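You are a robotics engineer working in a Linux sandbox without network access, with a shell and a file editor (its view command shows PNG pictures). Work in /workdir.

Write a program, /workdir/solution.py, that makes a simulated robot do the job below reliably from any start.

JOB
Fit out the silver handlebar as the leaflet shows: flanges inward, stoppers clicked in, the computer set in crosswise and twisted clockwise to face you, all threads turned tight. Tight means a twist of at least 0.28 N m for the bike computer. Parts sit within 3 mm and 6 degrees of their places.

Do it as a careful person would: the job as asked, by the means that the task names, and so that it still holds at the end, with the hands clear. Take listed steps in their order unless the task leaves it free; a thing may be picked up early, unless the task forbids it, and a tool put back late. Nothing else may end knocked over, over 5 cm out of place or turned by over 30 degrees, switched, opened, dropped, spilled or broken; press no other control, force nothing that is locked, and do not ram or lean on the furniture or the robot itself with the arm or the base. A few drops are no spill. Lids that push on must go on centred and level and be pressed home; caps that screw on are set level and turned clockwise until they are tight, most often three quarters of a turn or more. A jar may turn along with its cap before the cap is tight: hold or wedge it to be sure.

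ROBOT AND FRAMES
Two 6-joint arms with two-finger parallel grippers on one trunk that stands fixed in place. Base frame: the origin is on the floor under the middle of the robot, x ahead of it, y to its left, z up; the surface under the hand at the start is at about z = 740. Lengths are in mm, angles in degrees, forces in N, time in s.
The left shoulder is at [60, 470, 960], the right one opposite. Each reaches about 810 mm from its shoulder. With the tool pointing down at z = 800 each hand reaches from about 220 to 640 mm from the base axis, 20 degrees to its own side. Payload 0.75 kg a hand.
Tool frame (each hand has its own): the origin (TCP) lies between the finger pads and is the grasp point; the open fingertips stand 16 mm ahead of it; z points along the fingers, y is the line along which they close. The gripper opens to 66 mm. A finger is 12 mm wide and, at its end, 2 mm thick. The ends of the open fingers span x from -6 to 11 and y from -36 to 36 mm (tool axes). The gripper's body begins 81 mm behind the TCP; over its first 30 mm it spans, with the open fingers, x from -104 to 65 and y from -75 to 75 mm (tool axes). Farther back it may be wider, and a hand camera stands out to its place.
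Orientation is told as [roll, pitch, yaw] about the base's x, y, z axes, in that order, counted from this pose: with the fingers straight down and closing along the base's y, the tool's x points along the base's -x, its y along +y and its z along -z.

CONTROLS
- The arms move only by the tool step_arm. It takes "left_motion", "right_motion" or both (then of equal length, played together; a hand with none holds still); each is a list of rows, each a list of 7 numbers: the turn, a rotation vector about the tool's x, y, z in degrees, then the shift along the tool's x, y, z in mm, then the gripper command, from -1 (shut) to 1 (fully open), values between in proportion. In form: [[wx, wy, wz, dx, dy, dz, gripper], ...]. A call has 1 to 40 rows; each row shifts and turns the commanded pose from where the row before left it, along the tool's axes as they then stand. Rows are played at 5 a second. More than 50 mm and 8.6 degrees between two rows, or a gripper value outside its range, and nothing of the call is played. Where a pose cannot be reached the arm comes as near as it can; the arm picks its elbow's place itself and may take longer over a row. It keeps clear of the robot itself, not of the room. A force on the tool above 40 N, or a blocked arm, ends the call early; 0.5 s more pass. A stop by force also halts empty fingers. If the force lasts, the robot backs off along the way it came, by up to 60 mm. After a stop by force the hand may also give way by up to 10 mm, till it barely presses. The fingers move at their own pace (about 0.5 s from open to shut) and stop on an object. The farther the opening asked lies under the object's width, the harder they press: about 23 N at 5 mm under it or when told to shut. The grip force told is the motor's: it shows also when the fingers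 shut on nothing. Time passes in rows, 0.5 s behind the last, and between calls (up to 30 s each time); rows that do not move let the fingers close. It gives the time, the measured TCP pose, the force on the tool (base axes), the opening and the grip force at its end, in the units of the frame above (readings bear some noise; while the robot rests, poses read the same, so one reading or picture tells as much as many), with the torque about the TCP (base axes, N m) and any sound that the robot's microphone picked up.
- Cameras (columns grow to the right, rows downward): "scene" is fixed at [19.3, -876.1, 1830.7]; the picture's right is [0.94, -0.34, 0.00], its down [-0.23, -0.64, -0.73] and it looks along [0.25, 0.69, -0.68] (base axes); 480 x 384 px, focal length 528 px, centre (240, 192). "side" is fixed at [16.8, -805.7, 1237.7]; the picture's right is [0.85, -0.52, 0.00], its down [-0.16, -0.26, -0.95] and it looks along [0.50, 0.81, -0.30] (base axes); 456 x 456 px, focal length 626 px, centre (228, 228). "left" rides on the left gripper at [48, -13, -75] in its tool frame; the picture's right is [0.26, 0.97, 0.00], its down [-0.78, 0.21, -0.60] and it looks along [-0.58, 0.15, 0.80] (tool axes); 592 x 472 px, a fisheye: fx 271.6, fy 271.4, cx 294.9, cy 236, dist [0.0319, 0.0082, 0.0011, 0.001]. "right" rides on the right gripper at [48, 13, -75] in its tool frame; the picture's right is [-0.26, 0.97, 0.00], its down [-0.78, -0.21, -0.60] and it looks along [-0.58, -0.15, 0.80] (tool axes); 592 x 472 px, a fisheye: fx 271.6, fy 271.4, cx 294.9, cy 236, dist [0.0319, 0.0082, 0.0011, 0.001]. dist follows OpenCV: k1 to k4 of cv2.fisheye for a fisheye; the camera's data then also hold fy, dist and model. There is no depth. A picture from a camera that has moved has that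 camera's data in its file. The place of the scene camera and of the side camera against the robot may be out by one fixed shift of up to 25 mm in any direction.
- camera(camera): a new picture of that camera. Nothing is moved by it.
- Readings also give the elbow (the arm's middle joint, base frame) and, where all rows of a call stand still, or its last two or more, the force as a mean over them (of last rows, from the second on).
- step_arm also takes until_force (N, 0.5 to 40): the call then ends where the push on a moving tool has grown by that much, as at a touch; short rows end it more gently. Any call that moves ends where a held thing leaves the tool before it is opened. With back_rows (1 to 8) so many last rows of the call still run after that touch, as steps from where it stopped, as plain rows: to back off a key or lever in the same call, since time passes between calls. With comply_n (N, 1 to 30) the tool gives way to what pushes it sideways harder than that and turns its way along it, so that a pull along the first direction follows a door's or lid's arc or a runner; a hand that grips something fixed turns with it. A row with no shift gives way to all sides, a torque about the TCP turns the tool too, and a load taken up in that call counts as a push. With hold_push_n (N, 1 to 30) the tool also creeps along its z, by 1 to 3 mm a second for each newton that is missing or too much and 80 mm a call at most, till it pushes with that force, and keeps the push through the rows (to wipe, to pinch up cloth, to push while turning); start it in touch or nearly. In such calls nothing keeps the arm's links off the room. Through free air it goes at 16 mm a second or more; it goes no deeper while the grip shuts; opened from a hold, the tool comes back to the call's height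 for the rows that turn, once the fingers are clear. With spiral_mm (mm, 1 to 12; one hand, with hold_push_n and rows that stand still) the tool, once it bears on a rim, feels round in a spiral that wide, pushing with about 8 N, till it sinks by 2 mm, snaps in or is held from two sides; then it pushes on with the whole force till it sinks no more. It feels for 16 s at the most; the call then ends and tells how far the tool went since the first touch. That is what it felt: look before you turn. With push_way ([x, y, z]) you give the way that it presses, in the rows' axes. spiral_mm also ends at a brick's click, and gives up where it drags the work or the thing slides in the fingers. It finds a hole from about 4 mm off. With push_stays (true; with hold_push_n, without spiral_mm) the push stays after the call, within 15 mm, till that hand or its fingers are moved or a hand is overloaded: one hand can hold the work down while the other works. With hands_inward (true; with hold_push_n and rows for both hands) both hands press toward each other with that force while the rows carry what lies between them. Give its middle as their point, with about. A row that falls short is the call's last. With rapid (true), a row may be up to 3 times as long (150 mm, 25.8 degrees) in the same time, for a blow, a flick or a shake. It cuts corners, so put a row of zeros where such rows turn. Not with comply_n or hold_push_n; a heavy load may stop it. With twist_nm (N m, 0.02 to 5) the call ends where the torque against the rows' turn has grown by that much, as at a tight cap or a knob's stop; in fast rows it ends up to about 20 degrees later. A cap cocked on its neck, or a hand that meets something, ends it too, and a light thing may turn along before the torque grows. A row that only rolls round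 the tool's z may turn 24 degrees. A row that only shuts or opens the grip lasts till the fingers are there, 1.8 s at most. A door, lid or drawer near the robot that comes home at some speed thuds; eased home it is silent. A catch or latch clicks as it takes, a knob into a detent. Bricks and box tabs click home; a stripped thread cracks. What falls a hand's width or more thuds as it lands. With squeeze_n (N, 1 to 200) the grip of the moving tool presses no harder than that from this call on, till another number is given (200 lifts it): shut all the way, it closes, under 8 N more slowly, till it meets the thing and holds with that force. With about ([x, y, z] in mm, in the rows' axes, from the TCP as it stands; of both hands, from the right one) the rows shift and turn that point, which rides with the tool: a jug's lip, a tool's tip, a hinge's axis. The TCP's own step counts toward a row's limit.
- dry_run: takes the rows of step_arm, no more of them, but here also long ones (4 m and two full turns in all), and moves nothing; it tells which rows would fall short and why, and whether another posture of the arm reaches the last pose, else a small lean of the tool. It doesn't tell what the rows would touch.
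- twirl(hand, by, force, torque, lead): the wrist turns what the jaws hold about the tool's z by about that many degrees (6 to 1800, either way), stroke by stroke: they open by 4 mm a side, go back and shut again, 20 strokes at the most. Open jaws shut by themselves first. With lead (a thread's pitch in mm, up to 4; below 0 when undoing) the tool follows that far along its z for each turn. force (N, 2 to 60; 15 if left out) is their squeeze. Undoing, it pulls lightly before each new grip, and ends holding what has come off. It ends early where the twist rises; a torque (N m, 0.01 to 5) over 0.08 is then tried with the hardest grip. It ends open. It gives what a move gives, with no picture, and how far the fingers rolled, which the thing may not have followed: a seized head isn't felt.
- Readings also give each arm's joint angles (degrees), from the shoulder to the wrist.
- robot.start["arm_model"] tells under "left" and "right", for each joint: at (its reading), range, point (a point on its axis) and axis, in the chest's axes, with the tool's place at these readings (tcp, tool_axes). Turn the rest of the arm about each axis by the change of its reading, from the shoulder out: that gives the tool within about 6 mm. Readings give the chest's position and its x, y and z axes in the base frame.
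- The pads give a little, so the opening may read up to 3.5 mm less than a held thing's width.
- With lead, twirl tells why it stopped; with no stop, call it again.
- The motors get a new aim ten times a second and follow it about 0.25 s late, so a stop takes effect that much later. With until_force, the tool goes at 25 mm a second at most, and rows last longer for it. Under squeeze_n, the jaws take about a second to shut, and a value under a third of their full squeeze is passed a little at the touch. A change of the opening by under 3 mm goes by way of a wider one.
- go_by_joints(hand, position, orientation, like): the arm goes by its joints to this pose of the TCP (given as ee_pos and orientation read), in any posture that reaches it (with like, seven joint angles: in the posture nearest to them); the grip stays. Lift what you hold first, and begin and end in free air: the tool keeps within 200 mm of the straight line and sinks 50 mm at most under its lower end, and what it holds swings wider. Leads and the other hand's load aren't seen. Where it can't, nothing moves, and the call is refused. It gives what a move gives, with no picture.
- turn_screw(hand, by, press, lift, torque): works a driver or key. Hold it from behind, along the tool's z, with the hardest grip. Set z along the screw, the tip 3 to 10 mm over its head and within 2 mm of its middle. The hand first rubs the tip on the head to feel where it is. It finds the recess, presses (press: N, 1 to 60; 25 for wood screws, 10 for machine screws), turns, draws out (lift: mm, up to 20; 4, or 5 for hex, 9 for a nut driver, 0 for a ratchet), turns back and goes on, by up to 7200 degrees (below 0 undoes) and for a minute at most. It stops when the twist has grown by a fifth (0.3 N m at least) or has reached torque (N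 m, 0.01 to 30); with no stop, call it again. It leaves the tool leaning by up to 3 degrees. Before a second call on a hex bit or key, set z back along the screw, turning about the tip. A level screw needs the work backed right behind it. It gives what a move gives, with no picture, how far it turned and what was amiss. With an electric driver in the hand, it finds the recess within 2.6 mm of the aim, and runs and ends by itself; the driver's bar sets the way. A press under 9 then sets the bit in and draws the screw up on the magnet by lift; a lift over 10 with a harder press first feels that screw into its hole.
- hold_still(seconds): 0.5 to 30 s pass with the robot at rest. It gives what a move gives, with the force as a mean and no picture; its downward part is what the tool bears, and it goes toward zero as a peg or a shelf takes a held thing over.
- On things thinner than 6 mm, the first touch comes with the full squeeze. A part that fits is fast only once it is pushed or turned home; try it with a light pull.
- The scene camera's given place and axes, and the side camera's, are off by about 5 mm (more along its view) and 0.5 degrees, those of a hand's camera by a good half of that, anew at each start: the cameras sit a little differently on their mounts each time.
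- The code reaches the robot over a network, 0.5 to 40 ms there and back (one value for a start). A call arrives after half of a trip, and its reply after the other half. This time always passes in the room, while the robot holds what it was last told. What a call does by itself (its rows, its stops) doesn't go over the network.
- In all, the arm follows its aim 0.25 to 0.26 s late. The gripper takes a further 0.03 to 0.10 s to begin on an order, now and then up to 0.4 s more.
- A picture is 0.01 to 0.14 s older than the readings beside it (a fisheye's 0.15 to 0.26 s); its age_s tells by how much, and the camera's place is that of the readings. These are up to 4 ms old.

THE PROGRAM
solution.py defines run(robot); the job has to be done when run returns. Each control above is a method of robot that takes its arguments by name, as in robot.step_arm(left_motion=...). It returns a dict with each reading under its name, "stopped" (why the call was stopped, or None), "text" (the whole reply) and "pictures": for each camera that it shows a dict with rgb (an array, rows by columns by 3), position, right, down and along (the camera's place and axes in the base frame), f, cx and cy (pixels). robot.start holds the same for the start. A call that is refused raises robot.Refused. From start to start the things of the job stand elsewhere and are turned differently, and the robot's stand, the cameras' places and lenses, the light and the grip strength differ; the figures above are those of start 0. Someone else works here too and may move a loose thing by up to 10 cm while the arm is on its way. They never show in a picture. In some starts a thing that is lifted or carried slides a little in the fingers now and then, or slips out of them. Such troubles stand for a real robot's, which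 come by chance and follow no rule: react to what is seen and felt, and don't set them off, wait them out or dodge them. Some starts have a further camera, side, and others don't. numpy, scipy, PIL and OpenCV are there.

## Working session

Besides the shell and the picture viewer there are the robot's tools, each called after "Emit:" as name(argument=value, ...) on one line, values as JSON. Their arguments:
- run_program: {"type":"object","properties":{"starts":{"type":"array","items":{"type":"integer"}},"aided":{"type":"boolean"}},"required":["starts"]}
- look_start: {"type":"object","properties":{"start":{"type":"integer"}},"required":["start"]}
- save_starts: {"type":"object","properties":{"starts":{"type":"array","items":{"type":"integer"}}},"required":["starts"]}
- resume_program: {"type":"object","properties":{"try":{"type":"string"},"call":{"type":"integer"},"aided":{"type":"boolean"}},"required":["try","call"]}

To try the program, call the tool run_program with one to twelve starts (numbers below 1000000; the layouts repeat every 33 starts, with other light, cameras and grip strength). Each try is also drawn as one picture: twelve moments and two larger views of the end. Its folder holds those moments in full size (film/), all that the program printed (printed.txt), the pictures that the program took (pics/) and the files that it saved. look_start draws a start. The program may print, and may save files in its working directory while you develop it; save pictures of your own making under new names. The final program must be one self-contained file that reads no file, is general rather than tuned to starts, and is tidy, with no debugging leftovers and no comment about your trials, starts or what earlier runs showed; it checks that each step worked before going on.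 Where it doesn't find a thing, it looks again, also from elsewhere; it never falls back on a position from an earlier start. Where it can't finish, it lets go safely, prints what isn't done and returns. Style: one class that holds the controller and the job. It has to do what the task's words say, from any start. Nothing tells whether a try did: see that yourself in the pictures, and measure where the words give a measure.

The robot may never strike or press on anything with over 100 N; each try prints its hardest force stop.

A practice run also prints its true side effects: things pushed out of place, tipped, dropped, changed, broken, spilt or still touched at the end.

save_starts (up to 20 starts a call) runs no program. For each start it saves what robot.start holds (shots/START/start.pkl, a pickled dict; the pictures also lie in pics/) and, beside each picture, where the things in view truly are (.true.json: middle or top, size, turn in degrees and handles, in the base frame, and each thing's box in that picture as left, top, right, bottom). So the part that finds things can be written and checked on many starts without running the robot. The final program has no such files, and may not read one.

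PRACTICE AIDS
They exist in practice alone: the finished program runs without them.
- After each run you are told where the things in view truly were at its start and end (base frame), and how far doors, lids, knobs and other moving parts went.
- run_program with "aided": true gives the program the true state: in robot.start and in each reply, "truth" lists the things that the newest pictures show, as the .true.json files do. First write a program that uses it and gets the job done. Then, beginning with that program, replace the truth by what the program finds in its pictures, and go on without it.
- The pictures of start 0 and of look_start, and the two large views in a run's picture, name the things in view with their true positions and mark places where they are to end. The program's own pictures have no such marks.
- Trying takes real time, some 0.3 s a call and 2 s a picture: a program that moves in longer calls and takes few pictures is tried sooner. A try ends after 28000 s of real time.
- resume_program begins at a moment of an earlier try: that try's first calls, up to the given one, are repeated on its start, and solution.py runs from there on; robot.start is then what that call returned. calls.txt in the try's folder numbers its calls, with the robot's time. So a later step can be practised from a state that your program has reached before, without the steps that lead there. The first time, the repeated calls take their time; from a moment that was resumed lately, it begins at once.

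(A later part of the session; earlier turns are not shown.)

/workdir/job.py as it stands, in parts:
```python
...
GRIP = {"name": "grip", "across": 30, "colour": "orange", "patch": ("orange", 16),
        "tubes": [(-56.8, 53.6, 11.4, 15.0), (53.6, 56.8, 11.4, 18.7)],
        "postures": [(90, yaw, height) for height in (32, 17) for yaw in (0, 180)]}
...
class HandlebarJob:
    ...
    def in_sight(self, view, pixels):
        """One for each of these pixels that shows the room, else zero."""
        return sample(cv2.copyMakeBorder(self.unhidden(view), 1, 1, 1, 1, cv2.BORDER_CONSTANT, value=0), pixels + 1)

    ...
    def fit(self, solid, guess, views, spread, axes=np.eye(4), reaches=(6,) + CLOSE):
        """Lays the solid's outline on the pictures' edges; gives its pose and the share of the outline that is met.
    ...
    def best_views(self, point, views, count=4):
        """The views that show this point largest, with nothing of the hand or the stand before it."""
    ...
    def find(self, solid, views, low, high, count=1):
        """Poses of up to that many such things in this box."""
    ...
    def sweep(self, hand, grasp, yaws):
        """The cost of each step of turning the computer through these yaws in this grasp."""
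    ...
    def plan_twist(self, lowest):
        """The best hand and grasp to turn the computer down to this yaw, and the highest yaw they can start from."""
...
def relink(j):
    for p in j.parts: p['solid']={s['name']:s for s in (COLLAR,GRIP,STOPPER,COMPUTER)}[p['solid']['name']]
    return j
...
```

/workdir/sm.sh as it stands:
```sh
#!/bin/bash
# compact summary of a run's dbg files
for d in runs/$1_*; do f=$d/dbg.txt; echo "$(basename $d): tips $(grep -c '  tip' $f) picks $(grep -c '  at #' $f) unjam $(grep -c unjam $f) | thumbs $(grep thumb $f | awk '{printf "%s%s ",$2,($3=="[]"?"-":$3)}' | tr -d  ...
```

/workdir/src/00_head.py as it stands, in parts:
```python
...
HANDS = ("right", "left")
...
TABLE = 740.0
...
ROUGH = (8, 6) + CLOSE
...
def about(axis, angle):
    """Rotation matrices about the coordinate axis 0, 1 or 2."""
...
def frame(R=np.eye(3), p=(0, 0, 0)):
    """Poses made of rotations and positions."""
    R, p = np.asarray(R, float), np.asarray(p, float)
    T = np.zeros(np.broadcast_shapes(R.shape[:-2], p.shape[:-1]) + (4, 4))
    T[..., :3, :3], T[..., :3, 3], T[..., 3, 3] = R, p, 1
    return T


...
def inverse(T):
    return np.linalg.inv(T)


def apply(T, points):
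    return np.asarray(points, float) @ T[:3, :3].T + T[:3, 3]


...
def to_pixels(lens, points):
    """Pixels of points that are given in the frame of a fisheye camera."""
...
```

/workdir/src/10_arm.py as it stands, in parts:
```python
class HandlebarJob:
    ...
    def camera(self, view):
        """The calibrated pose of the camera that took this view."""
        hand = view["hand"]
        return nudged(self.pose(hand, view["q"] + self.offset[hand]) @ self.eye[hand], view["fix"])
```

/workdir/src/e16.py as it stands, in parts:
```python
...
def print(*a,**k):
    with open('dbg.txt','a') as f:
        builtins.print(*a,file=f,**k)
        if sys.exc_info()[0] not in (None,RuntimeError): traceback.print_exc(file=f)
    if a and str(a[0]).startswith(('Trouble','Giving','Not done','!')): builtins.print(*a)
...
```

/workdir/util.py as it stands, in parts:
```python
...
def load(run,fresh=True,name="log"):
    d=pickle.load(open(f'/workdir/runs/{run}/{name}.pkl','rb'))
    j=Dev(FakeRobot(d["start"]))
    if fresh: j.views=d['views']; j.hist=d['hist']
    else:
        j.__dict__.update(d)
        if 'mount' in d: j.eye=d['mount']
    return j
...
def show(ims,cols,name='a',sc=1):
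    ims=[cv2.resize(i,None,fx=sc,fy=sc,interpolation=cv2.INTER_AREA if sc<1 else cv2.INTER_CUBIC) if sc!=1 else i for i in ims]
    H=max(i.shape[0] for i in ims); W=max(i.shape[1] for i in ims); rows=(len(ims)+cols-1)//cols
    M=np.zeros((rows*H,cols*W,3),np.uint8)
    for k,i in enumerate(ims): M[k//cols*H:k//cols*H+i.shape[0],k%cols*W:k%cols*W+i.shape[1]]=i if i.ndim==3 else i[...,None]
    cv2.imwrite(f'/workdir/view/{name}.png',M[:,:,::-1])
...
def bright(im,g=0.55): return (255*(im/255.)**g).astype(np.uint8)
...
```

```bash
cd /workdir && cat > /tmp/s.py <<'E'
from util import *
from multiprocessing import Pool
def one(f):
    run=f.split('/')[1]; j=relink(load(run,fresh=False)); V=j.views[:20]; j.parts=[]; out=[]
    x,y=j.stand[:2,3]; low, high = (x - 385, y - 540, TABLE + 8), (x + 20, y + 540, TABLE + 42)
    for T in j.find(GRIP,V,low,high,2):
        near=j.best_views(T[:3,3],V); a=j.fit(GRIP,T,near,(6,6,6,2,2,20),reaches=ROUGH); b=j.fit(GRIP,T@frame(about(1,np.pi)),near,(6,6,6,2,2,20),reaches=ROUGH)
        out.append('%.2f/%.2f(%+.0f)'%(a[1],b[1],T[1,2]*np.sign(y-T[1,3])))
    return run[4:]+' '+' '.join(out)
with Pool(4) as p: print(' | '.join(p.map(one,sorted(glob.glob('runs/04[56]*/log.pkl')+glob.glob('runs/05*/log.pkl')))))
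E
nproc; PYTHONPATH=.:$PYTHONPATH python3 /tmp/s.py
```

```text
2
start50 0.94/0.71(+1) 0.93/0.66(-1) | start59 0.90/0.62(-1) 0.89/0.69(+1) | start62 0.97/0.77(-1) 0.92/0.78(+1) | start64 0.94/0.79(-1) 0.92/0.66(+1) | start85 0.94/0.71(+1) 0.93/0.74(-1) | start90 0.96/0.76(-1) 0.91/0.67(+1) | start50 0.96/0.71(+1) 0.91/0.65(-1) | start69 0.96/0.77(+1) 0.93/0.64(-1) | start70 0.97/0.76(+1) 0.92/0.68(-1) | start80 0.95/0.71(+1) 0.92/0.68(-1) | start84 0.98/0.77(-1) 0.92/0.77(+1) | start88 0.91/0.72(-1) 0.86/0.60(+1) | start106 0.97/0.78(+1) 0.93/0.66(-1) | start107 0.96/0.75(-1) 0.90/0.63(+1) | start109 0.97/0.72(+1) 0.92/0.62(-1) | start112 0.93/0.67(+1) 0.91/0.78(-1) | start115 0.96/0.76(-1) 0.90/0.61(+1) | start119 0.97/0.80(+1) 0.97/0.80(-1) | start122 0.97/0.73(+1) 0.90/0.66(-1) | start124 0.96/0.75(-1) 0.84/0.63(+1) | start127 0.94/0.70(-1) 0.93/0.76(+1) | start133 0.96/0.71(+1) 0.91/0.66(-1) | start167 0.96/0.76(-1) 0.85/0.61(+1) | start201 0.94/0.63(-1) 0.94/0.76(+1)
```

```bash
cd /workdir && cat > /tmp/s.py <<'E'
from util import *
ims=[]
for run in ('051_start201','051_start127','050_start106'):
    j=relink(load(run,fresh=False))
    for h in HANDS:
        p=(j.ends[h]@frame(p=(0,0,70)))[:3,3]
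        V=[v for v in j.views[20:] if v['hand']==h]
        def sc(v):
            l=apply(inverse(j.camera(v)),np.array([(j.ends[h]@frame(p=(0,0,s)))[:3,3] for s in (0,60,130)])); return j.in_sight(v,to_pixels(v['lens'],l)[None]).sum()
        done=pickle.load(open(f'runs/{run}/step{4 if h=="right" else 8}.pkl','rb'))['calls']
        v=[v for v in V if v['call']<=done][-1]; ims.append(bright(v['rgb'],.8))
show([ims[i] for i in (0,2,4,1,3,5)],3,sc=.7)
E
PYTHONPATH=.:$PYTHONPATH python3 /tmp/s.py
```

```text
(no output)
```

View /workdir/view/a.png

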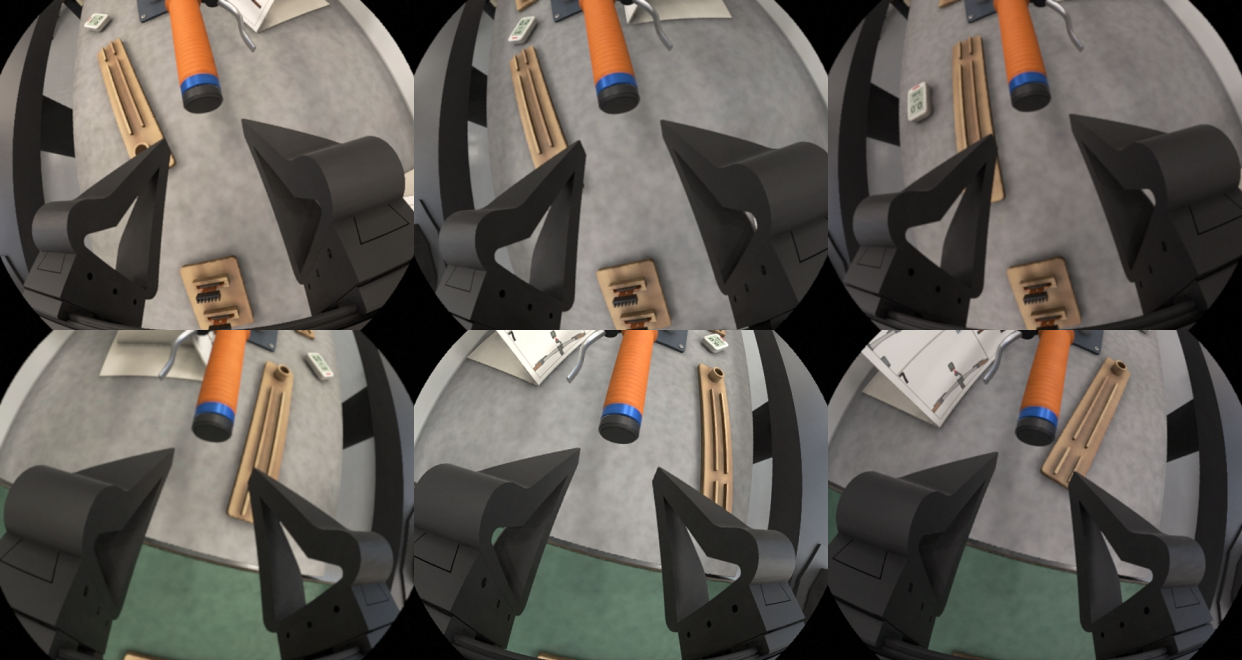

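Emit:
run_program(starts=[1023,1027,1028,1029,1032,1034])

```text
start 1023: the program ran to its end; ended at 653 s after 507 calls; force stops 0; side effects: none; picture: runs/052_start1023/film.png
truly, at the start (base frame, mm): lock collar middle [373.0, 439.0, 772.0], turned -162.0 degrees; lock collar middle [435.0, 262.0, 772.0], turned 19.0 degrees; flanged grip middle [404.0, 350.0, 772.0], turned 15.0 degrees; lock collar middle [510.0, -16.0, 772.0], turned 171.0 degrees; lock collar middle [484.0, -202.0, 772.0], turned -8.0 degrees; flanged grip middle [497.0, -110.0, 772.0], turned -12.0 degrees; bar end stopper middle [419.0, 508.0, 753.0], turned -96.0 degrees; bar end stopper middle [383.0, -91.0, 753.0], turned -2.0 degrees; bike computer middle [405.0, 74.0, 750.0], turned -35.0 degrees; left grip rest middle [417.0, 315.0, 756.0], turned -71.0 degrees; right grip rest middle [492.0, -146.0, 756.0], turned -98.0 degrees
truly, at the end (base frame, mm): lock collar middle [577.0, 316.0, 865.0], turned 6.0 degrees; lock collar middle [564.0, 438.0, 865.0], turned -174.0 degrees; flanged grip middle [571.0, 377.0, 865.0], turned 6.0 degrees; lock collar middle [577.0, -146.0, 865.0], turned -5.0 degrees; lock collar middle [564.0, -268.0, 865.0], turned 174.0 degrees; flanged grip middle [571.0, -207.0, 865.0], turned -6.0 degrees; bar end stopper middle [564.0, 439.0, 865.0], turned -174.0 degrees; bar end stopper middle [564.0, -269.0, 865.0], turned 174.0 degrees; bike computer middle [668.0, 85.0, 887.0], turned -90.0 degrees; finned pad middle [500.0, -513.0, 771.0], turned -90.0 degrees; finned pad middle [500.0, -461.0, 771.0], turned -90.0 degrees; pad board middle [500.0, -485.0, 752.0], turned -90.0 degrees; left grip rest middle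 [417.0, 315.0, 756.0], turned -70.0 degrees; cassette lockring middle [398.0, 772.0, 765.0], turned -90.0 degrees; pin board middle [500.0, -755.0, 754.0], turned -90.0 degrees

start 1027: the program ran to its end; ended at 673 s after 488 calls; force stops 0; side effects: none; picture: runs/052_start1027/film.png
truly, at the start (base frame, mm): lock collar middle [418.0, 395.0, 772.0], turned 171.0 degrees; lock collar middle [394.0, 208.0, 772.0], turned -8.0 degrees; flanged grip middle [406.0, 301.0, 772.0], turned -12.0 degrees; lock collar middle [400.0, -58.0, 772.0], turned 179.0 degrees; lock collar middle [400.0, -246.0, 772.0], turned 0.0 degrees; flanged grip middle [400.0, -153.0, 772.0], turned -4.0 degrees; bar end stopper middle [299.0, -188.0, 753.0], turned -150.0 degrees; bar end stopper middle [338.0, -93.0, 753.0], turned 48.0 degrees; bike computer middle [476.0, -179.0, 750.0], turned -172.0 degrees; right grip rest middle [400.0, -190.0, 756.0], turned -90.0 degrees; left grip rest middle [401.0, 264.0, 756.0], turned -97.0 degrees
truly, at the end (base frame, mm): lock collar middle [527.0, 266.0, 865.0], turned 6.0 degrees; lock collar middle [515.0, 388.0, 865.0], turned 6.0 degrees; flanged grip middle [521.0, 327.0, 865.0], turned 6.0 degrees; lock collar middle [527.0, -196.0, 865.0], turned -6.0 degrees; lock collar middle [514.0, -318.0, 865.0], turned -6.0 degrees; flanged grip middle [521.0, -257.0, 865.0], turned -6.0 degrees; bar end stopper middle [514.0, -319.0, 865.0], turned -6.0 degrees; bar end stopper middle [514.0, 389.0, 865.0], turned -174.0 degrees; bike computer middle [618.0, 35.0, 887.0], turned -89.0 degrees; finned pad middle [450.0, -511.0, 771.0], turned -90.0 degrees; finned pad middle [450.0, -563.0,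 771.0], turned -90.0 degrees; pad board middle [450.0, -535.0, 752.0], turned -90.0 degrees; left grip rest middle [401.0, 265.0, 756.0], turned -98.0 degrees; right grip rest middle [400.0, -190.0, 756.0], turned -90.0 degrees

start 1028: the program ran to its end; ended at 731 s after 541 calls; force stops 0; side effects: none; picture: runs/052_start1028/film.png
truly, at the start (base frame, mm): lock collar middle [400.0, 342.0, 772.0], turned 179.0 degrees; lock collar middle [400.0, 154.0, 772.0], turned 0.0 degrees; flanged grip middle [400.0, 247.0, 772.0], turned -4.0 degrees; lock collar middle [340.0, -59.0, 772.0], turned -157.0 degrees; lock collar middle [416.0, -230.0, 772.0], turned 24.0 degrees; flanged grip middle [379.0, -145.0, 772.0], turned 19.0 degrees; bar end stopper middle [455.0, 160.0, 753.0], turned 94.0 degrees; bar end stopper middle [328.0, -410.0, 753.0], turned -128.0 degrees; bike computer middle [313.0, 84.0, 750.0], turned -105.0 degrees; left grip rest middle [400.0, 210.0, 756.0], turned -90.0 degrees; right grip rest middle [394.0, -179.0, 756.0], turned -66.0 degrees
truly, at the end (base frame, mm): lock collar middle [527.0, 216.0, 865.0], turned 6.0 degrees; lock collar middle [514.0, 338.0, 865.0], turned -174.0 degrees; flanged grip middle [521.0, 277.0, 865.0], turned 6.0 degrees; lock collar middle [527.0, -246.0, 865.0], turned -6.0 degrees; lock collar middle [514.0, -368.0, 865.0], turned -5.0 degrees; flanged grip middle [521.0, -307.0, 865.0], turned -6.0 degrees; bar end stopper middle [514.0, 339.0, 865.0], turned -174.0 degrees; bar end stopper middle [514.0, -369.0, 865.0], turned 174.0 degrees; bike computer middle [618.0, -15.0, 887.0], turned -89.0 degrees; finned pad middle [450.0, -561.0, 771.0], turned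 -90.0 degrees; finned pad middle [450.0, -613.0, 771.0], turned -90.0 degrees; cassette lockring middle [348.0, 672.0, 765.0], turned -90.0 degrees; pad board middle [450.0, -585.0, 752.0], turned -90.0 degrees; left grip rest middle [400.0, 210.0, 756.0], turned -89.0 degrees; right grip rest middle [393.0, -179.0, 756.0], turned -67.0 degrees; spacer board middle [420.0, 800.0, 754.0], turned -90.0 degrees
Trouble: the stopper is not where it was.

start 1029: the program ran to its end; ended at 699 s after 500 calls; force stops 0; side effects: none; picture: runs/052_start1029/film.png
truly, at the start (base frame, mm): lock collar middle [349.0, 335.0, 772.0], turned 173.0 degrees; lock collar middle [330.0, 148.0, 772.0], turned -6.0 degrees; flanged grip middle [340.0, 241.0, 772.0], turned -10.0 degrees; lock collar middle [403.0, -113.0, 772.0], turned -178.0 degrees; lock collar middle [414.0, -300.0, 772.0], turned 3.0 degrees; flanged grip middle [408.0, -207.0, 772.0], turned -1.0 degrees; bar end stopper middle [346.0, 400.0, 753.0], turned -138.0 degrees; bar end stopper middle [274.0, -368.0, 753.0], turned 48.0 degrees; bike computer middle [305.0, -89.0, 750.0], turned 146.0 degrees; left grip rest middle [336.0, 205.0, 756.0], turned -96.0 degrees; right grip rest middle [411.0, -244.0, 756.0], turned -86.0 degrees; sprocket spacer middle [450.0, 656.0, 767.0], turned -90.0 degrees; handlebar leaflet middle [658.0, 86.0, 873.0], turned -83.0 degrees; sprocket spacer middle [380.0, 692.0, 767.0], turned -90.0 degrees; cassette lockring middle [298.0, 672.0, 765.0], turned -90.0 degrees; sprocket spacer middle [450.0, 728.0, 767.0], turned -90.0 degrees
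truly, at the end (base frame, mm): lock collar middle [477.0, 216.0, 865.0], turned 6.0 degrees; lock collar middle [464.0, 338.0, 865.0], turned -174.0 degrees; flanged grip middle [471.0, 277.0, 865.0], turned -174.0 degrees; lock collar middle [477.0, -246.0, 865.0], turned -6.0 degrees; lock collar middle [464.0, -369.0, 865.0], turned -7.0 degrees; flanged grip middle [471.0, -307.0, 865.0], turned 174.0 degrees; bar end stopper middle [464.0, 339.0, 865.0], turned -174.0 degrees; bike computer middle [568.0, -15.0, 887.0], turned -90.0 degrees; finned pad middle [400.0, -561.0, 771.0], turned -90.0 degrees; finned pad middle [400.0, -613.0, 771.0], turned -90.0 degrees; pad board middle [400.0, -585.0, 752.0], turned -90.0 degrees; cassette lockring middle [298.0, 672.0, 765.0], turned -90.0 degrees; sprocket spacer middle [380.0, 692.0, 767.0], turned -90.0 degrees; eleven tooth sprocket middle [298.0, 757.0, 766.0], turned -90.0 degrees; sprocket spacer middle [380.0, 764.0, 767.0], turned -90.0 degrees; right grip rest middle [410.0, -245.0, 756.0], turned -87.0 degrees
Trouble: the computer is not where it was.

start 1032: the program ran to its end; ended at 642 s after 478 calls; force stops 0; side effects: none; picture: runs/052_start1032/film.png
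truly, at the start (base frame, mm): lock collar middle [421.0, 239.0, 772.0], turned 156.0 degrees; lock collar middle [349.0, 66.0, 772.0], turned -23.0 degrees; flanged grip middle [385.0, 152.0, 772.0], turned -27.0 degrees; lock collar middle [400.0, -158.0, 772.0], turned 179.0 degrees; lock collar middle [400.0, -346.0, 772.0], turned 0.0 degrees; flanged grip middle [400.0, -253.0, 772.0], turned -4.0 degrees; bar end stopper middle [497.0, 60.0, 753.0], turned 2.0 degrees; bar end stopper middle [464.0, -264.0, 753.0], turned -67.0 degrees; bike computer middle [309.0, -197.0, 750.0], turned -154.0 degrees; left grip rest middle [370.0, 118.0, 756.0], turned -113.0 degrees; right grip rest middle [400.0, -290.0, 756.0], turned -90.0 degrees; handlebar leaflet middle [711.0, 7.0, 873.0], turned -100.0 degrees
truly, at the end (base frame, mm): lock collar middle [527.0, 166.0, 865.0], turned 6.0 degrees; lock collar middle [514.0, 288.0, 865.0], turned 6.0 degrees; flanged grip middle [521.0, 227.0, 865.0], turned 6.0 degrees; lock collar middle [527.0, -296.0, 865.0], turned -6.0 degrees; lock collar middle [514.0, -418.0, 865.0], turned -6.0 degrees; flanged grip middle [521.0, -357.0, 865.0], turned -6.0 degrees; bar end stopper middle [514.0, 289.0, 865.0], turned -174.0 degrees; bar end stopper middle [514.0, -419.0, 865.0], turned 174.0 degrees; bike computer middle [618.0, -65.0, 887.0], turned -90.0 degrees; cassette lockring middle [348.0, 622.0, 765.0], turned -90.0 degrees; finned pad middle [450.0, -611.0, 771.0], turned -90.0 degrees; sprocket spacer middle [430.0, 642.0, 767.0], turned -90.0 degrees; finned pad middle [450.0, -663.0, 771.0], turned -90.0 degrees; pad board middle [450.0, -635.0, 752.0], turned -90.0 degrees; sprocket spacer middle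 [500.0, 606.0, 767.0], turned -90.0 degrees; right grip rest middle [399.0, -290.0, 756.0], turned -90.0 degrees

start 1034: the program ran to its end; ended at 723 s after 558 calls; force stops 0; side effects: none; picture: runs/052_start1034/film.png
truly, at the start (base frame, mm): lock collar middle [406.0, 225.0, 772.0], turned 171.0 degrees; lock collar middle [380.0, 39.0, 772.0], turned -8.0 degrees; flanged grip middle [393.0, 131.0, 772.0], turned -12.0 degrees; lock collar middle [440.0, -219.0, 772.0], turned -175.0 degrees; lock collar middle [462.0, -406.0, 772.0], turned 7.0 degrees; flanged grip middle [451.0, -313.0, 772.0], turned 2.0 degrees; bar end stopper middle [464.0, 304.0, 753.0], turned 92.0 degrees; bar end stopper middle [354.0, -349.0, 753.0], turned 9.0 degrees; bike computer middle [367.0, -123.0, 750.0], turned -35.0 degrees; left grip rest middle [388.0, 95.0, 756.0], turned -98.0 degrees; right grip rest middle [456.0, -350.0, 756.0], turned -83.0 degrees
truly, at the end (base frame, mm): lock collar middle [577.0, 116.0, 865.0], turned 6.0 degrees; lock collar middle [564.0, 238.0, 865.0], turned 6.0 degrees; flanged grip middle [571.0, 177.0, 865.0], turned -174.0 degrees; lock collar middle [577.0, -346.0, 865.0], turned -6.0 degrees; lock collar middle [564.0, -468.0, 865.0], turned -5.0 degrees; flanged grip middle [571.0, -407.0, 865.0], turned -6.0 degrees; bar end stopper middle [564.0, 239.0, 865.0], turned -174.0 degrees; bar end stopper middle [564.0, -469.0, 865.0], turned -6.0 degrees; bike computer middle [668.0, -115.0, 887.0], turned -90.0 degrees; cassette lockring middle [398.0, 572.0, 765.0], turned -90.0 degrees; eleven tooth sprocket middle [398.0, 657.0, 766.0], turned -90.0 degrees; right grip rest middle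 [456.0, -351.0, 756.0], turned -84.0 degrees; finned pad middle [500.0, -661.0, 771.0], turned -90.0 degrees; twelve tooth sprocket middle [398.0, 742.0, 765.0], turned -90.0 degrees; spacer board middle [470.0, 700.0, 754.0], turned -90.0 degrees; finned pad middle [500.0, -713.0, 771.0], turned -90.0 degrees
Trouble: the grip slipped out of the left hand.
Trouble: the grip slipped out of the left hand.
```

Emit:
run_program(starts=[2553,2556,2562,2568,2571,2573])

```text
start 2553: the program ran to its end; ended at 749 s after 554 calls; force stops 0; side effects: none; picture: runs/053_start2553/film.png
truly, at the start (base frame, mm): lock collar middle [457.0, 339.0, 772.0], turned -168.0 degrees; lock collar middle [499.0, 156.0, 772.0], turned 13.0 degrees; flanged grip middle [478.0, 247.0, 772.0], turned 8.0 degrees; lock collar middle [396.0, -120.0, 772.0], turned -173.0 degrees; lock collar middle [423.0, -306.0, 772.0], turned 8.0 degrees; flanged grip middle [410.0, -214.0, 772.0], turned 4.0 degrees; bar end stopper middle [383.0, 53.0, 753.0], turned 12.0 degrees; bar end stopper middle [512.0, -294.0, 753.0], turned -84.0 degrees; bike computer middle [405.0, -43.0, 750.0], turned -169.0 degrees; right grip rest middle [415.0, -251.0, 756.0], turned -82.0 degrees; left grip rest middle [486.0, 211.0, 756.0], turned -77.0 degrees
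truly, at the end (base frame, mm): lock collar middle [577.0, 166.0, 865.0], turned 6.0 degrees; lock collar middle [564.0, 288.0, 865.0], turned 6.0 degrees; flanged grip middle [571.0, 227.0, 865.0], turned 6.0 degrees; lock collar middle [577.0, -296.0, 865.0], turned -6.0 degrees; lock collar middle [564.0, -418.0, 865.0], turned -6.0 degrees; flanged grip middle [571.0, -357.0, 865.0], turned -6.0 degrees; bar end stopper middle [564.0, 289.0, 865.0], turned -174.0 degrees; bar end stopper middle [564.0, -419.0, 865.0], turned 174.0 degrees; bike computer middle [668.0, -65.0, 887.0], turned -92.0 degrees; finned pad middle [500.0, -611.0, 771.0], turned -90.0 degrees; finned pad middle [500.0, -663.0, 771.0], turned -90.0 degrees; pad board middle [500.0, -635.0, 752.0], turned -90.0 degrees; sprocket spacer middle [550.0, 606.0, 767.0], turned -90.0 degrees; right grip rest middle [415.0, -251.0, 756.0], turned -83.0 degrees; spacer board middle [470.0, 750.0, 754.0], turned -90.0 degrees; left grip rest middle [487.0, 211.0, 756.0], turned -77.0 degrees
Trouble: the stopper is not where it was.

start 2556: the program ran to its end; ended at 624 s after 441 calls; force stops 0; side effects: none; picture: runs/053_start2556/film.png
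truly, at the start (base frame, mm): lock collar middle [339.0, 396.0, 772.0], turned -169.0 degrees; lock collar middle [378.0, 212.0, 772.0], turned 12.0 degrees; flanged grip middle [359.0, 304.0, 772.0], turned 8.0 degrees; lock collar middle [346.0, -120.0, 772.0], turned 176.0 degrees; lock collar middle [337.0, -308.0, 772.0], turned -3.0 degrees; flanged grip middle [342.0, -214.0, 772.0], turned -7.0 degrees; bar end stopper middle [288.0, -70.0, 753.0], turned -90.0 degrees; bar end stopper middle [410.0, -220.0, 753.0], turned -26.0 degrees; bike computer middle [358.0, 0.0, 750.0], turned 4.0 degrees; left grip rest middle [366.0, 268.0, 756.0], turned -78.0 degrees; right grip rest middle [340.0, -251.0, 756.0], turned -93.0 degrees; handlebar leaflet middle [683.0, -106.0, 873.0], turned -86.0 degrees
truly, at the end (base frame, mm): lock collar middle [477.0, 216.0, 865.0], turned 6.0 degrees; lock collar middle [464.0, 338.0, 865.0], turned -174.0 degrees; flanged grip middle [471.0, 277.0, 865.0], turned -174.0 degrees; lock collar middle [477.0, -246.0, 865.0], turned -6.0 degrees; lock collar middle [465.0, -368.0, 865.0], turned 2.0 degrees; flanged grip middle [471.0, -307.0, 865.0], turned 175.0 degrees; bar end stopper middle [464.0, 339.0, 865.0], turned -174.0 degrees; bar end stopper middle [464.0, -369.0, 865.0], turned 174.0 degrees; bike computer middle [568.0, -15.0, 887.0], turned -90.0 degrees; finned pad middle [400.0, -561.0, 771.0], turned -90.0 degrees; finned pad middle [400.0, -613.0, 771.0], turned -90.0 degrees; pad board middle [400.0, -585.0, 752.0], turned -90.0 degrees; cassette lockring middle [298.0, 672.0, 765.0], turned -90.0 degrees; sprocket spacer middle [380.0, 692.0, 767.0], turned -90.0 degrees; right grip rest middle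 [341.0, -251.0, 756.0], turned -93.0 degrees; left grip rest middle [366.0, 267.0, 756.0], turned -78.0 degrees

start 2562: the program ran to its end; ended at 628 s after 436 calls; force stops 0; side effects: none; picture: runs/053_start2562/film.png
truly, at the start (base frame, mm): lock collar middle [478.0, 369.0, 772.0], turned -180.0 degrees; lock collar middle [483.0, 181.0, 772.0], turned 1.0 degrees; flanged grip middle [481.0, 275.0, 772.0], turned -3.0 degrees; lock collar middle [376.0, -130.0, 772.0], turned 170.0 degrees; lock collar middle [363.0, -318.0, 772.0], turned -4.0 degrees; flanged grip middle [370.0, -224.0, 772.0], turned -7.0 degrees; bar end stopper middle [478.0, -98.0, 753.0], turned 95.0 degrees; bar end stopper middle [329.0, -418.0, 753.0], turned -8.0 degrees; bike computer middle [399.0, 279.0, 750.0], turned 13.0 degrees; right grip rest middle [367.0, -261.0, 756.0], turned -94.0 degrees; left grip rest middle [482.0, 238.0, 756.0], turned -89.0 degrees; handlebar leaflet middle [671.0, -73.0, 873.0], turned -98.0 degrees
truly, at the end (base frame, mm): lock collar middle [527.0, 216.0, 865.0], turned 6.0 degrees; lock collar middle [514.0, 338.0, 865.0], turned 6.0 degrees; flanged grip middle [521.0, 277.0, 865.0], turned 6.0 degrees; lock collar middle [527.0, -246.0, 865.0], turned -6.0 degrees; lock collar middle [514.0, -368.0, 865.0], turned -6.0 degrees; flanged grip middle [521.0, -307.0, 865.0], turned -5.0 degrees; bar end stopper middle [514.0, 339.0, 865.0], turned -174.0 degrees; bar end stopper middle [514.0, -369.0, 865.0], turned 174.0 degrees; bike computer middle [618.0, -15.0, 887.0], turned -86.0 degrees; finned pad middle [450.0, -561.0, 771.0], turned -90.0 degrees; finned pad middle [450.0, -613.0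, 771.0], turned -90.0 degrees; cassette lockring middle [348.0, 672.0, 765.0], turned -90.0 degrees; pad board middle [450.0, -585.0, 752.0], turned -90.0 degrees; right grip rest middle [368.0, -262.0, 756.0], turned -94.0 degrees; eleven tooth sprocket middle [348.0, 757.0, 766.0], turned -90.0 degrees; left grip rest middle [482.0, 238.0, 756.0], turned -88.0 degrees

start 2568: the program ran to its end; ended at 655 s after 452 calls; force stops 0; side effects: none; picture: runs/053_start2568/film.png
truly, at the start (base frame, mm): lock collar middle [480.0, 389.0, 772.0], turned 172.0 degrees; lock collar middle [459.0, 202.0, 772.0], turned -7.0 degrees; flanged grip middle [469.0, 295.0, 772.0], turned -11.0 degrees; lock collar middle [477.0, -159.0, 772.0], turned 171.0 degrees; lock collar middle [451.0, -345.0, 772.0], turned -8.0 degrees; flanged grip middle [464.0, -253.0, 772.0], turned -13.0 degrees; bar end stopper middle [302.0, 61.0, 753.0], turned -73.0 degrees; bar end stopper middle [314.0, -133.0, 753.0], turned -10.0 degrees; bike computer middle [366.0, -38.0, 750.0], turned 161.0 degrees; left grip rest middle [465.0, 258.0, 756.0], turned -96.0 degrees; right grip rest middle [459.0, -289.0, 756.0], turned -98.0 degrees
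truly, at the end (base frame, mm): lock collar middle [527.0, 216.0, 865.0], turned 6.0 degrees; lock collar middle [514.0, 338.0, 865.0], turned 6.0 degrees; flanged grip middle [521.0, 277.0, 865.0], turned 6.0 degrees; lock collar middle [527.0, -246.0, 865.0], turned 174.0 degrees; lock collar middle [514.0, -368.0, 865.0], turned 174.0 degrees; flanged grip middle [521.0, -307.0, 865.0], turned 174.0 degrees; bar end stopper middle [514.0, 339.0, 865.0], turned -174.0 degrees; bar end stopper middle [514.0, -369.0, 865.0], turned 174.0 degrees; bike computer middle [618.0, -15.0, 887.0], turned -89.0 degrees; finned pad middle [450.0, -561.0, 771.0], turned -90.0 degrees; finned pad middle [450.0, -613.0, 771.0], turned -90.0 degrees; cassette lockring middle [348.0, 672.0, 765.0], turned -90.0 degrees; pad board middle [450.0, -585.0, 752.0], turned -90.0 degrees; eleven tooth sprocket middle [348.0, 757.0, 766.0], turned -90.0 degrees; right grip rest middle [460.0, -290.0, 756.0], turned -98.0 degrees; left grip rest middle [465.0, 258.0, 756.0], turned -97.0 degrees

start 2571: the program ran to its end; ended at 621 s after 416 calls; force stops 0; side effects: none; picture: runs/053_start2571/film.png
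truly, at the start (base frame, mm): lock collar middle [318.0, 324.0, 772.0], turned 174.0 degrees; lock collar middle [304.0, 137.0, 772.0], turned -4.0 degrees; flanged grip middle [311.0, 230.0, 772.0], turned -9.0 degrees; lock collar middle [440.0, -190.0, 772.0], turned 163.0 degrees; lock collar middle [390.0, -371.0, 772.0], turned -16.0 degrees; flanged grip middle [415.0, -281.0, 772.0], turned -20.0 degrees; bar end stopper middle [411.0, 30.0, 761.0], turned 69.0 degrees; bar end stopper middle [273.0, -331.0, 753.0], turned 59.0 degrees; bike computer middle [321.0, -23.0, 750.0], turned 9.0 degrees; left grip rest middle [308.0, 193.0, 756.0], turned -94.0 degrees; right grip rest middle [405.0, -316.0, 756.0], turned -106.0 degrees; handlebar leaflet middle [627.0, 8.0, 873.0], turned -78.0 degrees
truly, at the end (base frame, mm): lock collar middle [477.0, 216.0, 865.0], turned 6.0 degrees; lock collar middle [464.0, 338.0, 865.0], turned -174.0 degrees; flanged grip middle [471.0, 277.0, 865.0], turned -174.0 degrees; lock collar middle [477.0, -246.0, 865.0], turned -6.0 degrees; lock collar middle [464.0, -368.0, 865.0], turned 0.0 degrees; flanged grip middle [471.0, -307.0, 865.0], turned 174.0 degrees; bar end stopper middle [464.0, 339.0, 865.0], turned -174.0 degrees; bar end stopper middle [464.0, -369.0, 865.0], turned 174.0 degrees; bike computer middle [568.0, -15.0, 887.0], turned -90.0 degrees; finned pad middle [400.0, -561.0, 771.0], turned -90.0 degrees; finned pad middle [400.0, -613.0, 771.0], turned -90.0 degrees; pad board middle [400.0, -585.0, 752.0], turned -90.0 degrees; cassette lockring middle [298.0, 672.0, 765.0], turned -90.0 degrees; sprocket spacer middle [450.0, 656.0, 767.0], turned -90.0 degrees; right grip rest middle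 [403.0, -317.0, 756.0], turned -106.0 degrees; eleven tooth sprocket middle [298.0, 757.0, 766.0], turned -90.0 degrees

start 2573: the program ran to its end; ended at 582 s after 431 calls; force stops 0; side effects: none; picture: runs/053_start2573/film.png
truly, at the start (base frame, mm): lock collar middle [459.0, 366.0, 772.0], turned 180.0 degrees; lock collar middle [463.0, 178.0, 772.0], turned 1.0 degrees; flanged grip middle [461.0, 272.0, 772.0], turned -3.0 degrees; lock collar middle [332.0, -98.0, 772.0], turned -175.0 degrees; lock collar middle [351.0, -285.0, 772.0], turned 6.0 degrees; flanged grip middle [342.0, -192.0, 772.0], turned 1.0 degrees; bar end stopper middle [314.0, 363.0, 753.0], turned 10.0 degrees; bar end stopper middle [457.0, -314.0, 753.0], turned -72.0 degrees; bike computer middle [364.0, 40.0, 750.0], turned 108.0 degrees; right grip rest middle [346.0, -229.0, 756.0], turned -84.0 degrees; left grip rest middle [462.0, 235.0, 756.0], turned -89.0 degrees
truly, at the end (base frame, mm): lock collar middle [514.0, 338.0, 865.0], turned 6.0 degrees; flanged grip middle [521.0, 277.0, 865.0], turned 6.0 degrees; lock collar middle [527.0, -246.0, 865.0], turned -6.0 degrees; lock collar middle [514.0, -368.0, 865.0], turned 175.0 degrees; flanged grip middle [521.0, -307.0, 865.0], turned -6.0 degrees; bar end stopper middle [514.0, 339.0, 865.0], turned 6.0 degrees; bar end stopper middle [514.0, -369.0, 865.0], turned 174.0 degrees; bike computer middle [618.0, -15.0, 887.0], turned -88.0 degrees; finned pad middle [450.0, -561.0, 771.0], turned -90.0 degrees; finned pad middle [450.0, -613.0, 771.0], turned -90.0 degrees; cassette lockring middle [348.0, 672.0, 765.0], turned -90.0 degrees; pad board middle [450.0,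 -585.0, 752.0], turned -90.0 degrees; right grip rest middle [346.0, -229.0, 756.0], turned -84.0 degrees; left grip rest middle [462.0, 235.0, 756.0], turned -89.0 degrees; spacer board middle [420.0, 800.0, 754.0], turned -90.0 degrees; twelve tooth sprocket middle [348.0, 842.0, 765.0], turned -90.0 degrees
```

```bash
cd /workdir; ./sm.sh 052; ./sm.sh 053
```

```text
052_start1023: tips 8 picks 9 unjam 4 | thumbs 9True 9True  | gaps 3.4 1.2 0.1 1.6 1.6 5.1 0.6 8.0 1.5 -0.3 2.8 1.4 3.8 0.1  | over 2 reads 90.4 14.4 12.3 11.1 10.7 0.4 
052_start1027: tips 8 picks 10 unjam 0 | thumbs 9True 9True  | gaps 4.3 0.9 -0.5 2.2 1.3 5.1 -0.1 4.3 1.8 0.0 3.5 1.8 6.0 0.5  | over 3 reads 91.0 13.1 10.1 1.0 
052_start1028: tips 8 picks 10 unjam 5 | thumbs 9True 9True  | gaps 7.5 1.2 -0.3 3.9 1.3 5.1 -0.1 3.7 2.6 0.7 -0.3 1.5 1.2 2.5 0.4  | over 2 reads 90.7 29.3 0.6 
052_start1029: tips 8 picks 9 unjam 0 | thumbs 9True 9True  | gaps 4.5 1.5 -0.2 2.0 2.1 6.0 0.6 7.9 1.2 -0.3 2.1 1.6 6.1 0.3  | over 3 reads 89.9 63.5 -0.2 
052_start1032: tips 10 picks 9 unjam 3 | thumbs 9True 9True  | gaps 6.1 0.9 4.3 2.8 0.8 2.5 1.3 4.3 0.8 3.0 0.5 -0.0 3.4 0.9 6.2 -0.2  | over 3 reads 90.3 60.2 0.2 
052_start1034: tips 8 picks 11 unjam 4 | thumbs 9True 9True  | gaps 4.1 1.4 -0.2 3.3 1.6 4.8 0.6 5.6 1.7 3.3 2.0 2.3 1.4 7.4 -0.0  | over 2 reads 90.6 46.6 0.4 
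053_start2553: tips 10 picks 10 unjam 4 | thumbs 9True 9True  | gaps 5.5 0.8 -0.5 1.1 1.3 6.1 0.6 3.3 1.0 -0.1 2.2 1.7 4.0 0.3  | over 2 reads 89.0 59.3 32.4 -1.3 
053_start2556: tips 8 picks 9 unjam 0 | thumbs 9True 9True  | gaps 5.7 1.1 0.1 3.0 1.7 4.8 0.1 3.1 0.6 -0.6 1.5 1.4 5.5 0.2  | over 2 reads 90.4 66.0 0.5 
053_start2562: tips 8 picks 10 unjam 0 | thumbs 9True 9True  | gaps 4.1 0.9 -0.0 2.4 1.5 5.1 0.4 5.6 1.3 2.0 1.7 1.4 5.3 0.1  | over 2 reads 93.7 33.7 3.6 
053_start2568: tips 8 picks 10 unjam 0 | thumbs 9True 9True  | gaps 4.7 1.3 0.2 4.2 1.7 4.1 0.1 5.0 0.8 1.3 3.0 1.5 5.9 0.4  | over 2 reads 90.5 34.1 0.5 
053_start2571: tips 8 picks 9 unjam 0 | thumbs 9True 9True  | gaps 4.6 1.7 1.3 2.6 1.7 5.4 0.1 5.6 0.4 -1.1 1.3 0.9 5.1 0.0  | over 2 reads 90.1 65.4 0.1 
053_start2573: tips 8 picks 9 unjam 0 | thumbs 9True 9True  | gaps 5.0 0.8 -0.2 1.5 1.3 5.5 -0.1 5.0 1.0 0.1 1.2 1.3 4.4 0.4  | over 2 reads 92.4 37.8 2.3 
```

```bash
cd /workdir && for r in 053_start2562 053_start2573; do sed -n '/MARK step8/,$p' runs/$r/dbg.txt | grep "over\|hold\|read" | cut -c1-150 | head -6; echo; done; for r in 052_start1023 052_start1027; do sed -n '/MARK step8/,$p' runs/$r/dbg.txt | grep "force\|pushed\|read\|pinch" | cut -c1-170; echo; done; grep -h -A0 "  over" runs/05*/dbg.txt | awk '{print $2}' | sort -n | uniq -c | tr '\n' ';'
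```

```text
  hold computer 0.99 [0.06 0.25 0.22] 0
  over 24 #390 [-0.26 -0.82 -0.01 -0.04 -0.42 -0.34] F [4.7, -3.1, 0.3] w 45.1
  hold computer 1.00 [ 0.    0.01 -0.03] 0
  over 24 #394 [-0.42  0.02  0.22  0.05  0.13  0.06] F [-7.7, 5.4, -2.1] w 45.1
  hold computer 1.00 [ 0.    0.   -0.01] 0
  read 93.7 [0.14 0.12 0.09] [-0.06 -0.2 ] 1.0 None

  hold computer 0.85 [ 0.76  0.09 -1.04] 1
  over 24 #378 [ 0.03  0.05 -0.64  0.15 -0.01 -0.11] F [-7.1, 4.5, -0.3] w 45.1
  hold computer 0.84 [ 0.1   0.02 -0.1 ] 0
  over 24 #387 [-0.65  0.35 -1.74  0.14  0.11 -0.01] F [-3.0, 2.0, 0.5] w 45.1
  hold computer 0.84 [ 0.07  0.   -0.07] 0
  read 92.4 [ 0.27 -0.26 -0.05] [0.28 0.04] 1.0 None

  read 90.4 [0.16 0.23 0.14] [-0.06 -0.26] 1.0 None
  force 14.0 1.515497294878469
  pushed left -96 [ -1.   1. -53.  52.] #433 [ 2.85  3.1   1.47  0.28 -0.24  0.3 ] F [5.5, 11.6, -0.6] w 0.0
  read 14.4 [-0.52  0.09 -0.18] [ 0.15 -0.24] 1.0 None
  force 13.927534934338745 0.5554816652525687
  pushed left -20 [ -1.   1. -53.  56.] #451 [ 2.76  3.07  0.35  0.17 -0.34  0.31] F [4.9, 12.2, -1.6] w 0.0
  read 12.3 [-0.63  0.09 -0.34] [ 0.28 -0.22] 1.0 None
  force 11.008931638342899 0.8081532063123859
  pushed left -18 [ -1.   1. -53.  56.] #468 [ 2.68  2.84  0.91 -0.04 -0.62  0.18] F [10.6, 6.0, -3.0] w 0.2
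  read 11.1 [-0.72  0.24 -0.31] [ 0.23 -0.27] 1.0 None
  force 9.17650590196182 1.9611755168342595
  pushed left -17 [ -1.   1. -53.  56.] #484 [ 3.57  2.16  2.59 -0.29 -0.4   0.28] F [6.7, 5.9, 2.1] w 0.0
  read 10.7 [-0.68  0.16 -0.25] [ 0.36 -0.26] 1.0 None
  pinch #494 [-0.55  0.14 -1.34  0.    0.15  0.01] F [1.9, -2.1, -1.4] w 65.9
tw 7.8:0.34 tw 4.9:0.37 tw 3.4:0.40 tw 2.2:0.40 tw 0.7:0.31 tw -0.8:0.88   read 0.4 [-0.66  0.35 -0.33] [ 0.12 -0.14] 1.0 None

  force 0.0 0.45543427076013365
  pushed right 50 [ 1.  1. -5. 36.] #360 [-1.65  0.98  0.56 -0.15  0.17  0.36] F [-2.9, -2.4, 1.7] w 0.0
  read 91.0 [ 0.29 -0.04  0.08] [ 0.09 -0.5 ] 1.0 None
  force 13.912837879086965 1.7834284706219024
  pushed left -97 [ -1.   1. -48.  43.] #446 [ 5.09  2.66  1.69 -0.49 -0.93  0.5 ] F [9.5, 8.6, 2.8] w 0.0
  read 13.1 [-0.38  0.38 -0.33] [ 0.52 -0.03] 1.0 None
  force 13.918569236045295 0.9535846903107312
  pushed left -19 [ -1.   1. -58.  52.] #465 [ 3.61  2.66  1.39 -0.04 -0.32  0.29] F [6.1, 10.3, -2.0] w 0.4
  read 10.1 [-0.26  0.46 -0.29] [ 0.48 -0.02] 1.0 None
  pinch #473 [-1.05  0.91  0.78  0.42 -0.07 -0.29] F [8.1, -8.1, -0.1] w 65.7
tw 7.7:0.47 tw 6.1:0.47 tw 5.1:0.53 tw 3.1:0.39 tw 1.9:0.50 tw 0.6:0.50 tw -0.7:0.70 tw -2.3:0.75   read 1.0 [-0.45  0.66 -0.46] [0.48 0.  ] 1.0 None

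     61 ;      2 6;      5 10;      5 16;     20 18;      6 20;      5 22;      9 24;      2 26;      8 28;
```

```bash
cd /workdir && cat > /tmp/s.py <<'E'
from util import *
for f in sorted(glob.glob('runs/05*/step8.pkl')):
    run=f.split('/')[1]; j=relink(load(run,fresh=False,name='log')); p=j.plan_twist(-6)
    if p['highest']>34: continue
    yaws=np.arange(-6,60,4.); c=np.maximum.accumulate(j.sweep(p['hand'],p['grasp'],yaws))
    print(run[4:],j.stand[:2,3].round(),p['hand'],p['highest'],np.round(c[3:12],1))
E
PYTHONPATH=.:$PYTHONPATH python3 /tmp/s.py; grep -h "^  force" runs/05*/dbg.txt | awk '{printf "%.0f ",$2}'
```

```text
start106 [610.  37.] left 14.0 [0.8 1.4 2.2 inf inf inf inf inf inf]
start122 [619.  33.] left 10.0 [1.7 2.4 4.4 inf inf inf inf inf inf]
start201 [615.  97.] left 22.0 [0.1 0.2 0.4 0.8 1.6 inf inf inf inf]
start1023 [662.  85.] left 10.0 [1.1 1.8 3.9 inf inf inf inf inf inf]
start1027 [618.  39.] left 10.0 [0.9 1.6 4.1 inf inf inf inf inf inf]
8 2 2 0 3 0 14 0 1 2 0 2 14 14 11 9 0 14 14 0 2 6 3 1 0 0 0 1 0 
```

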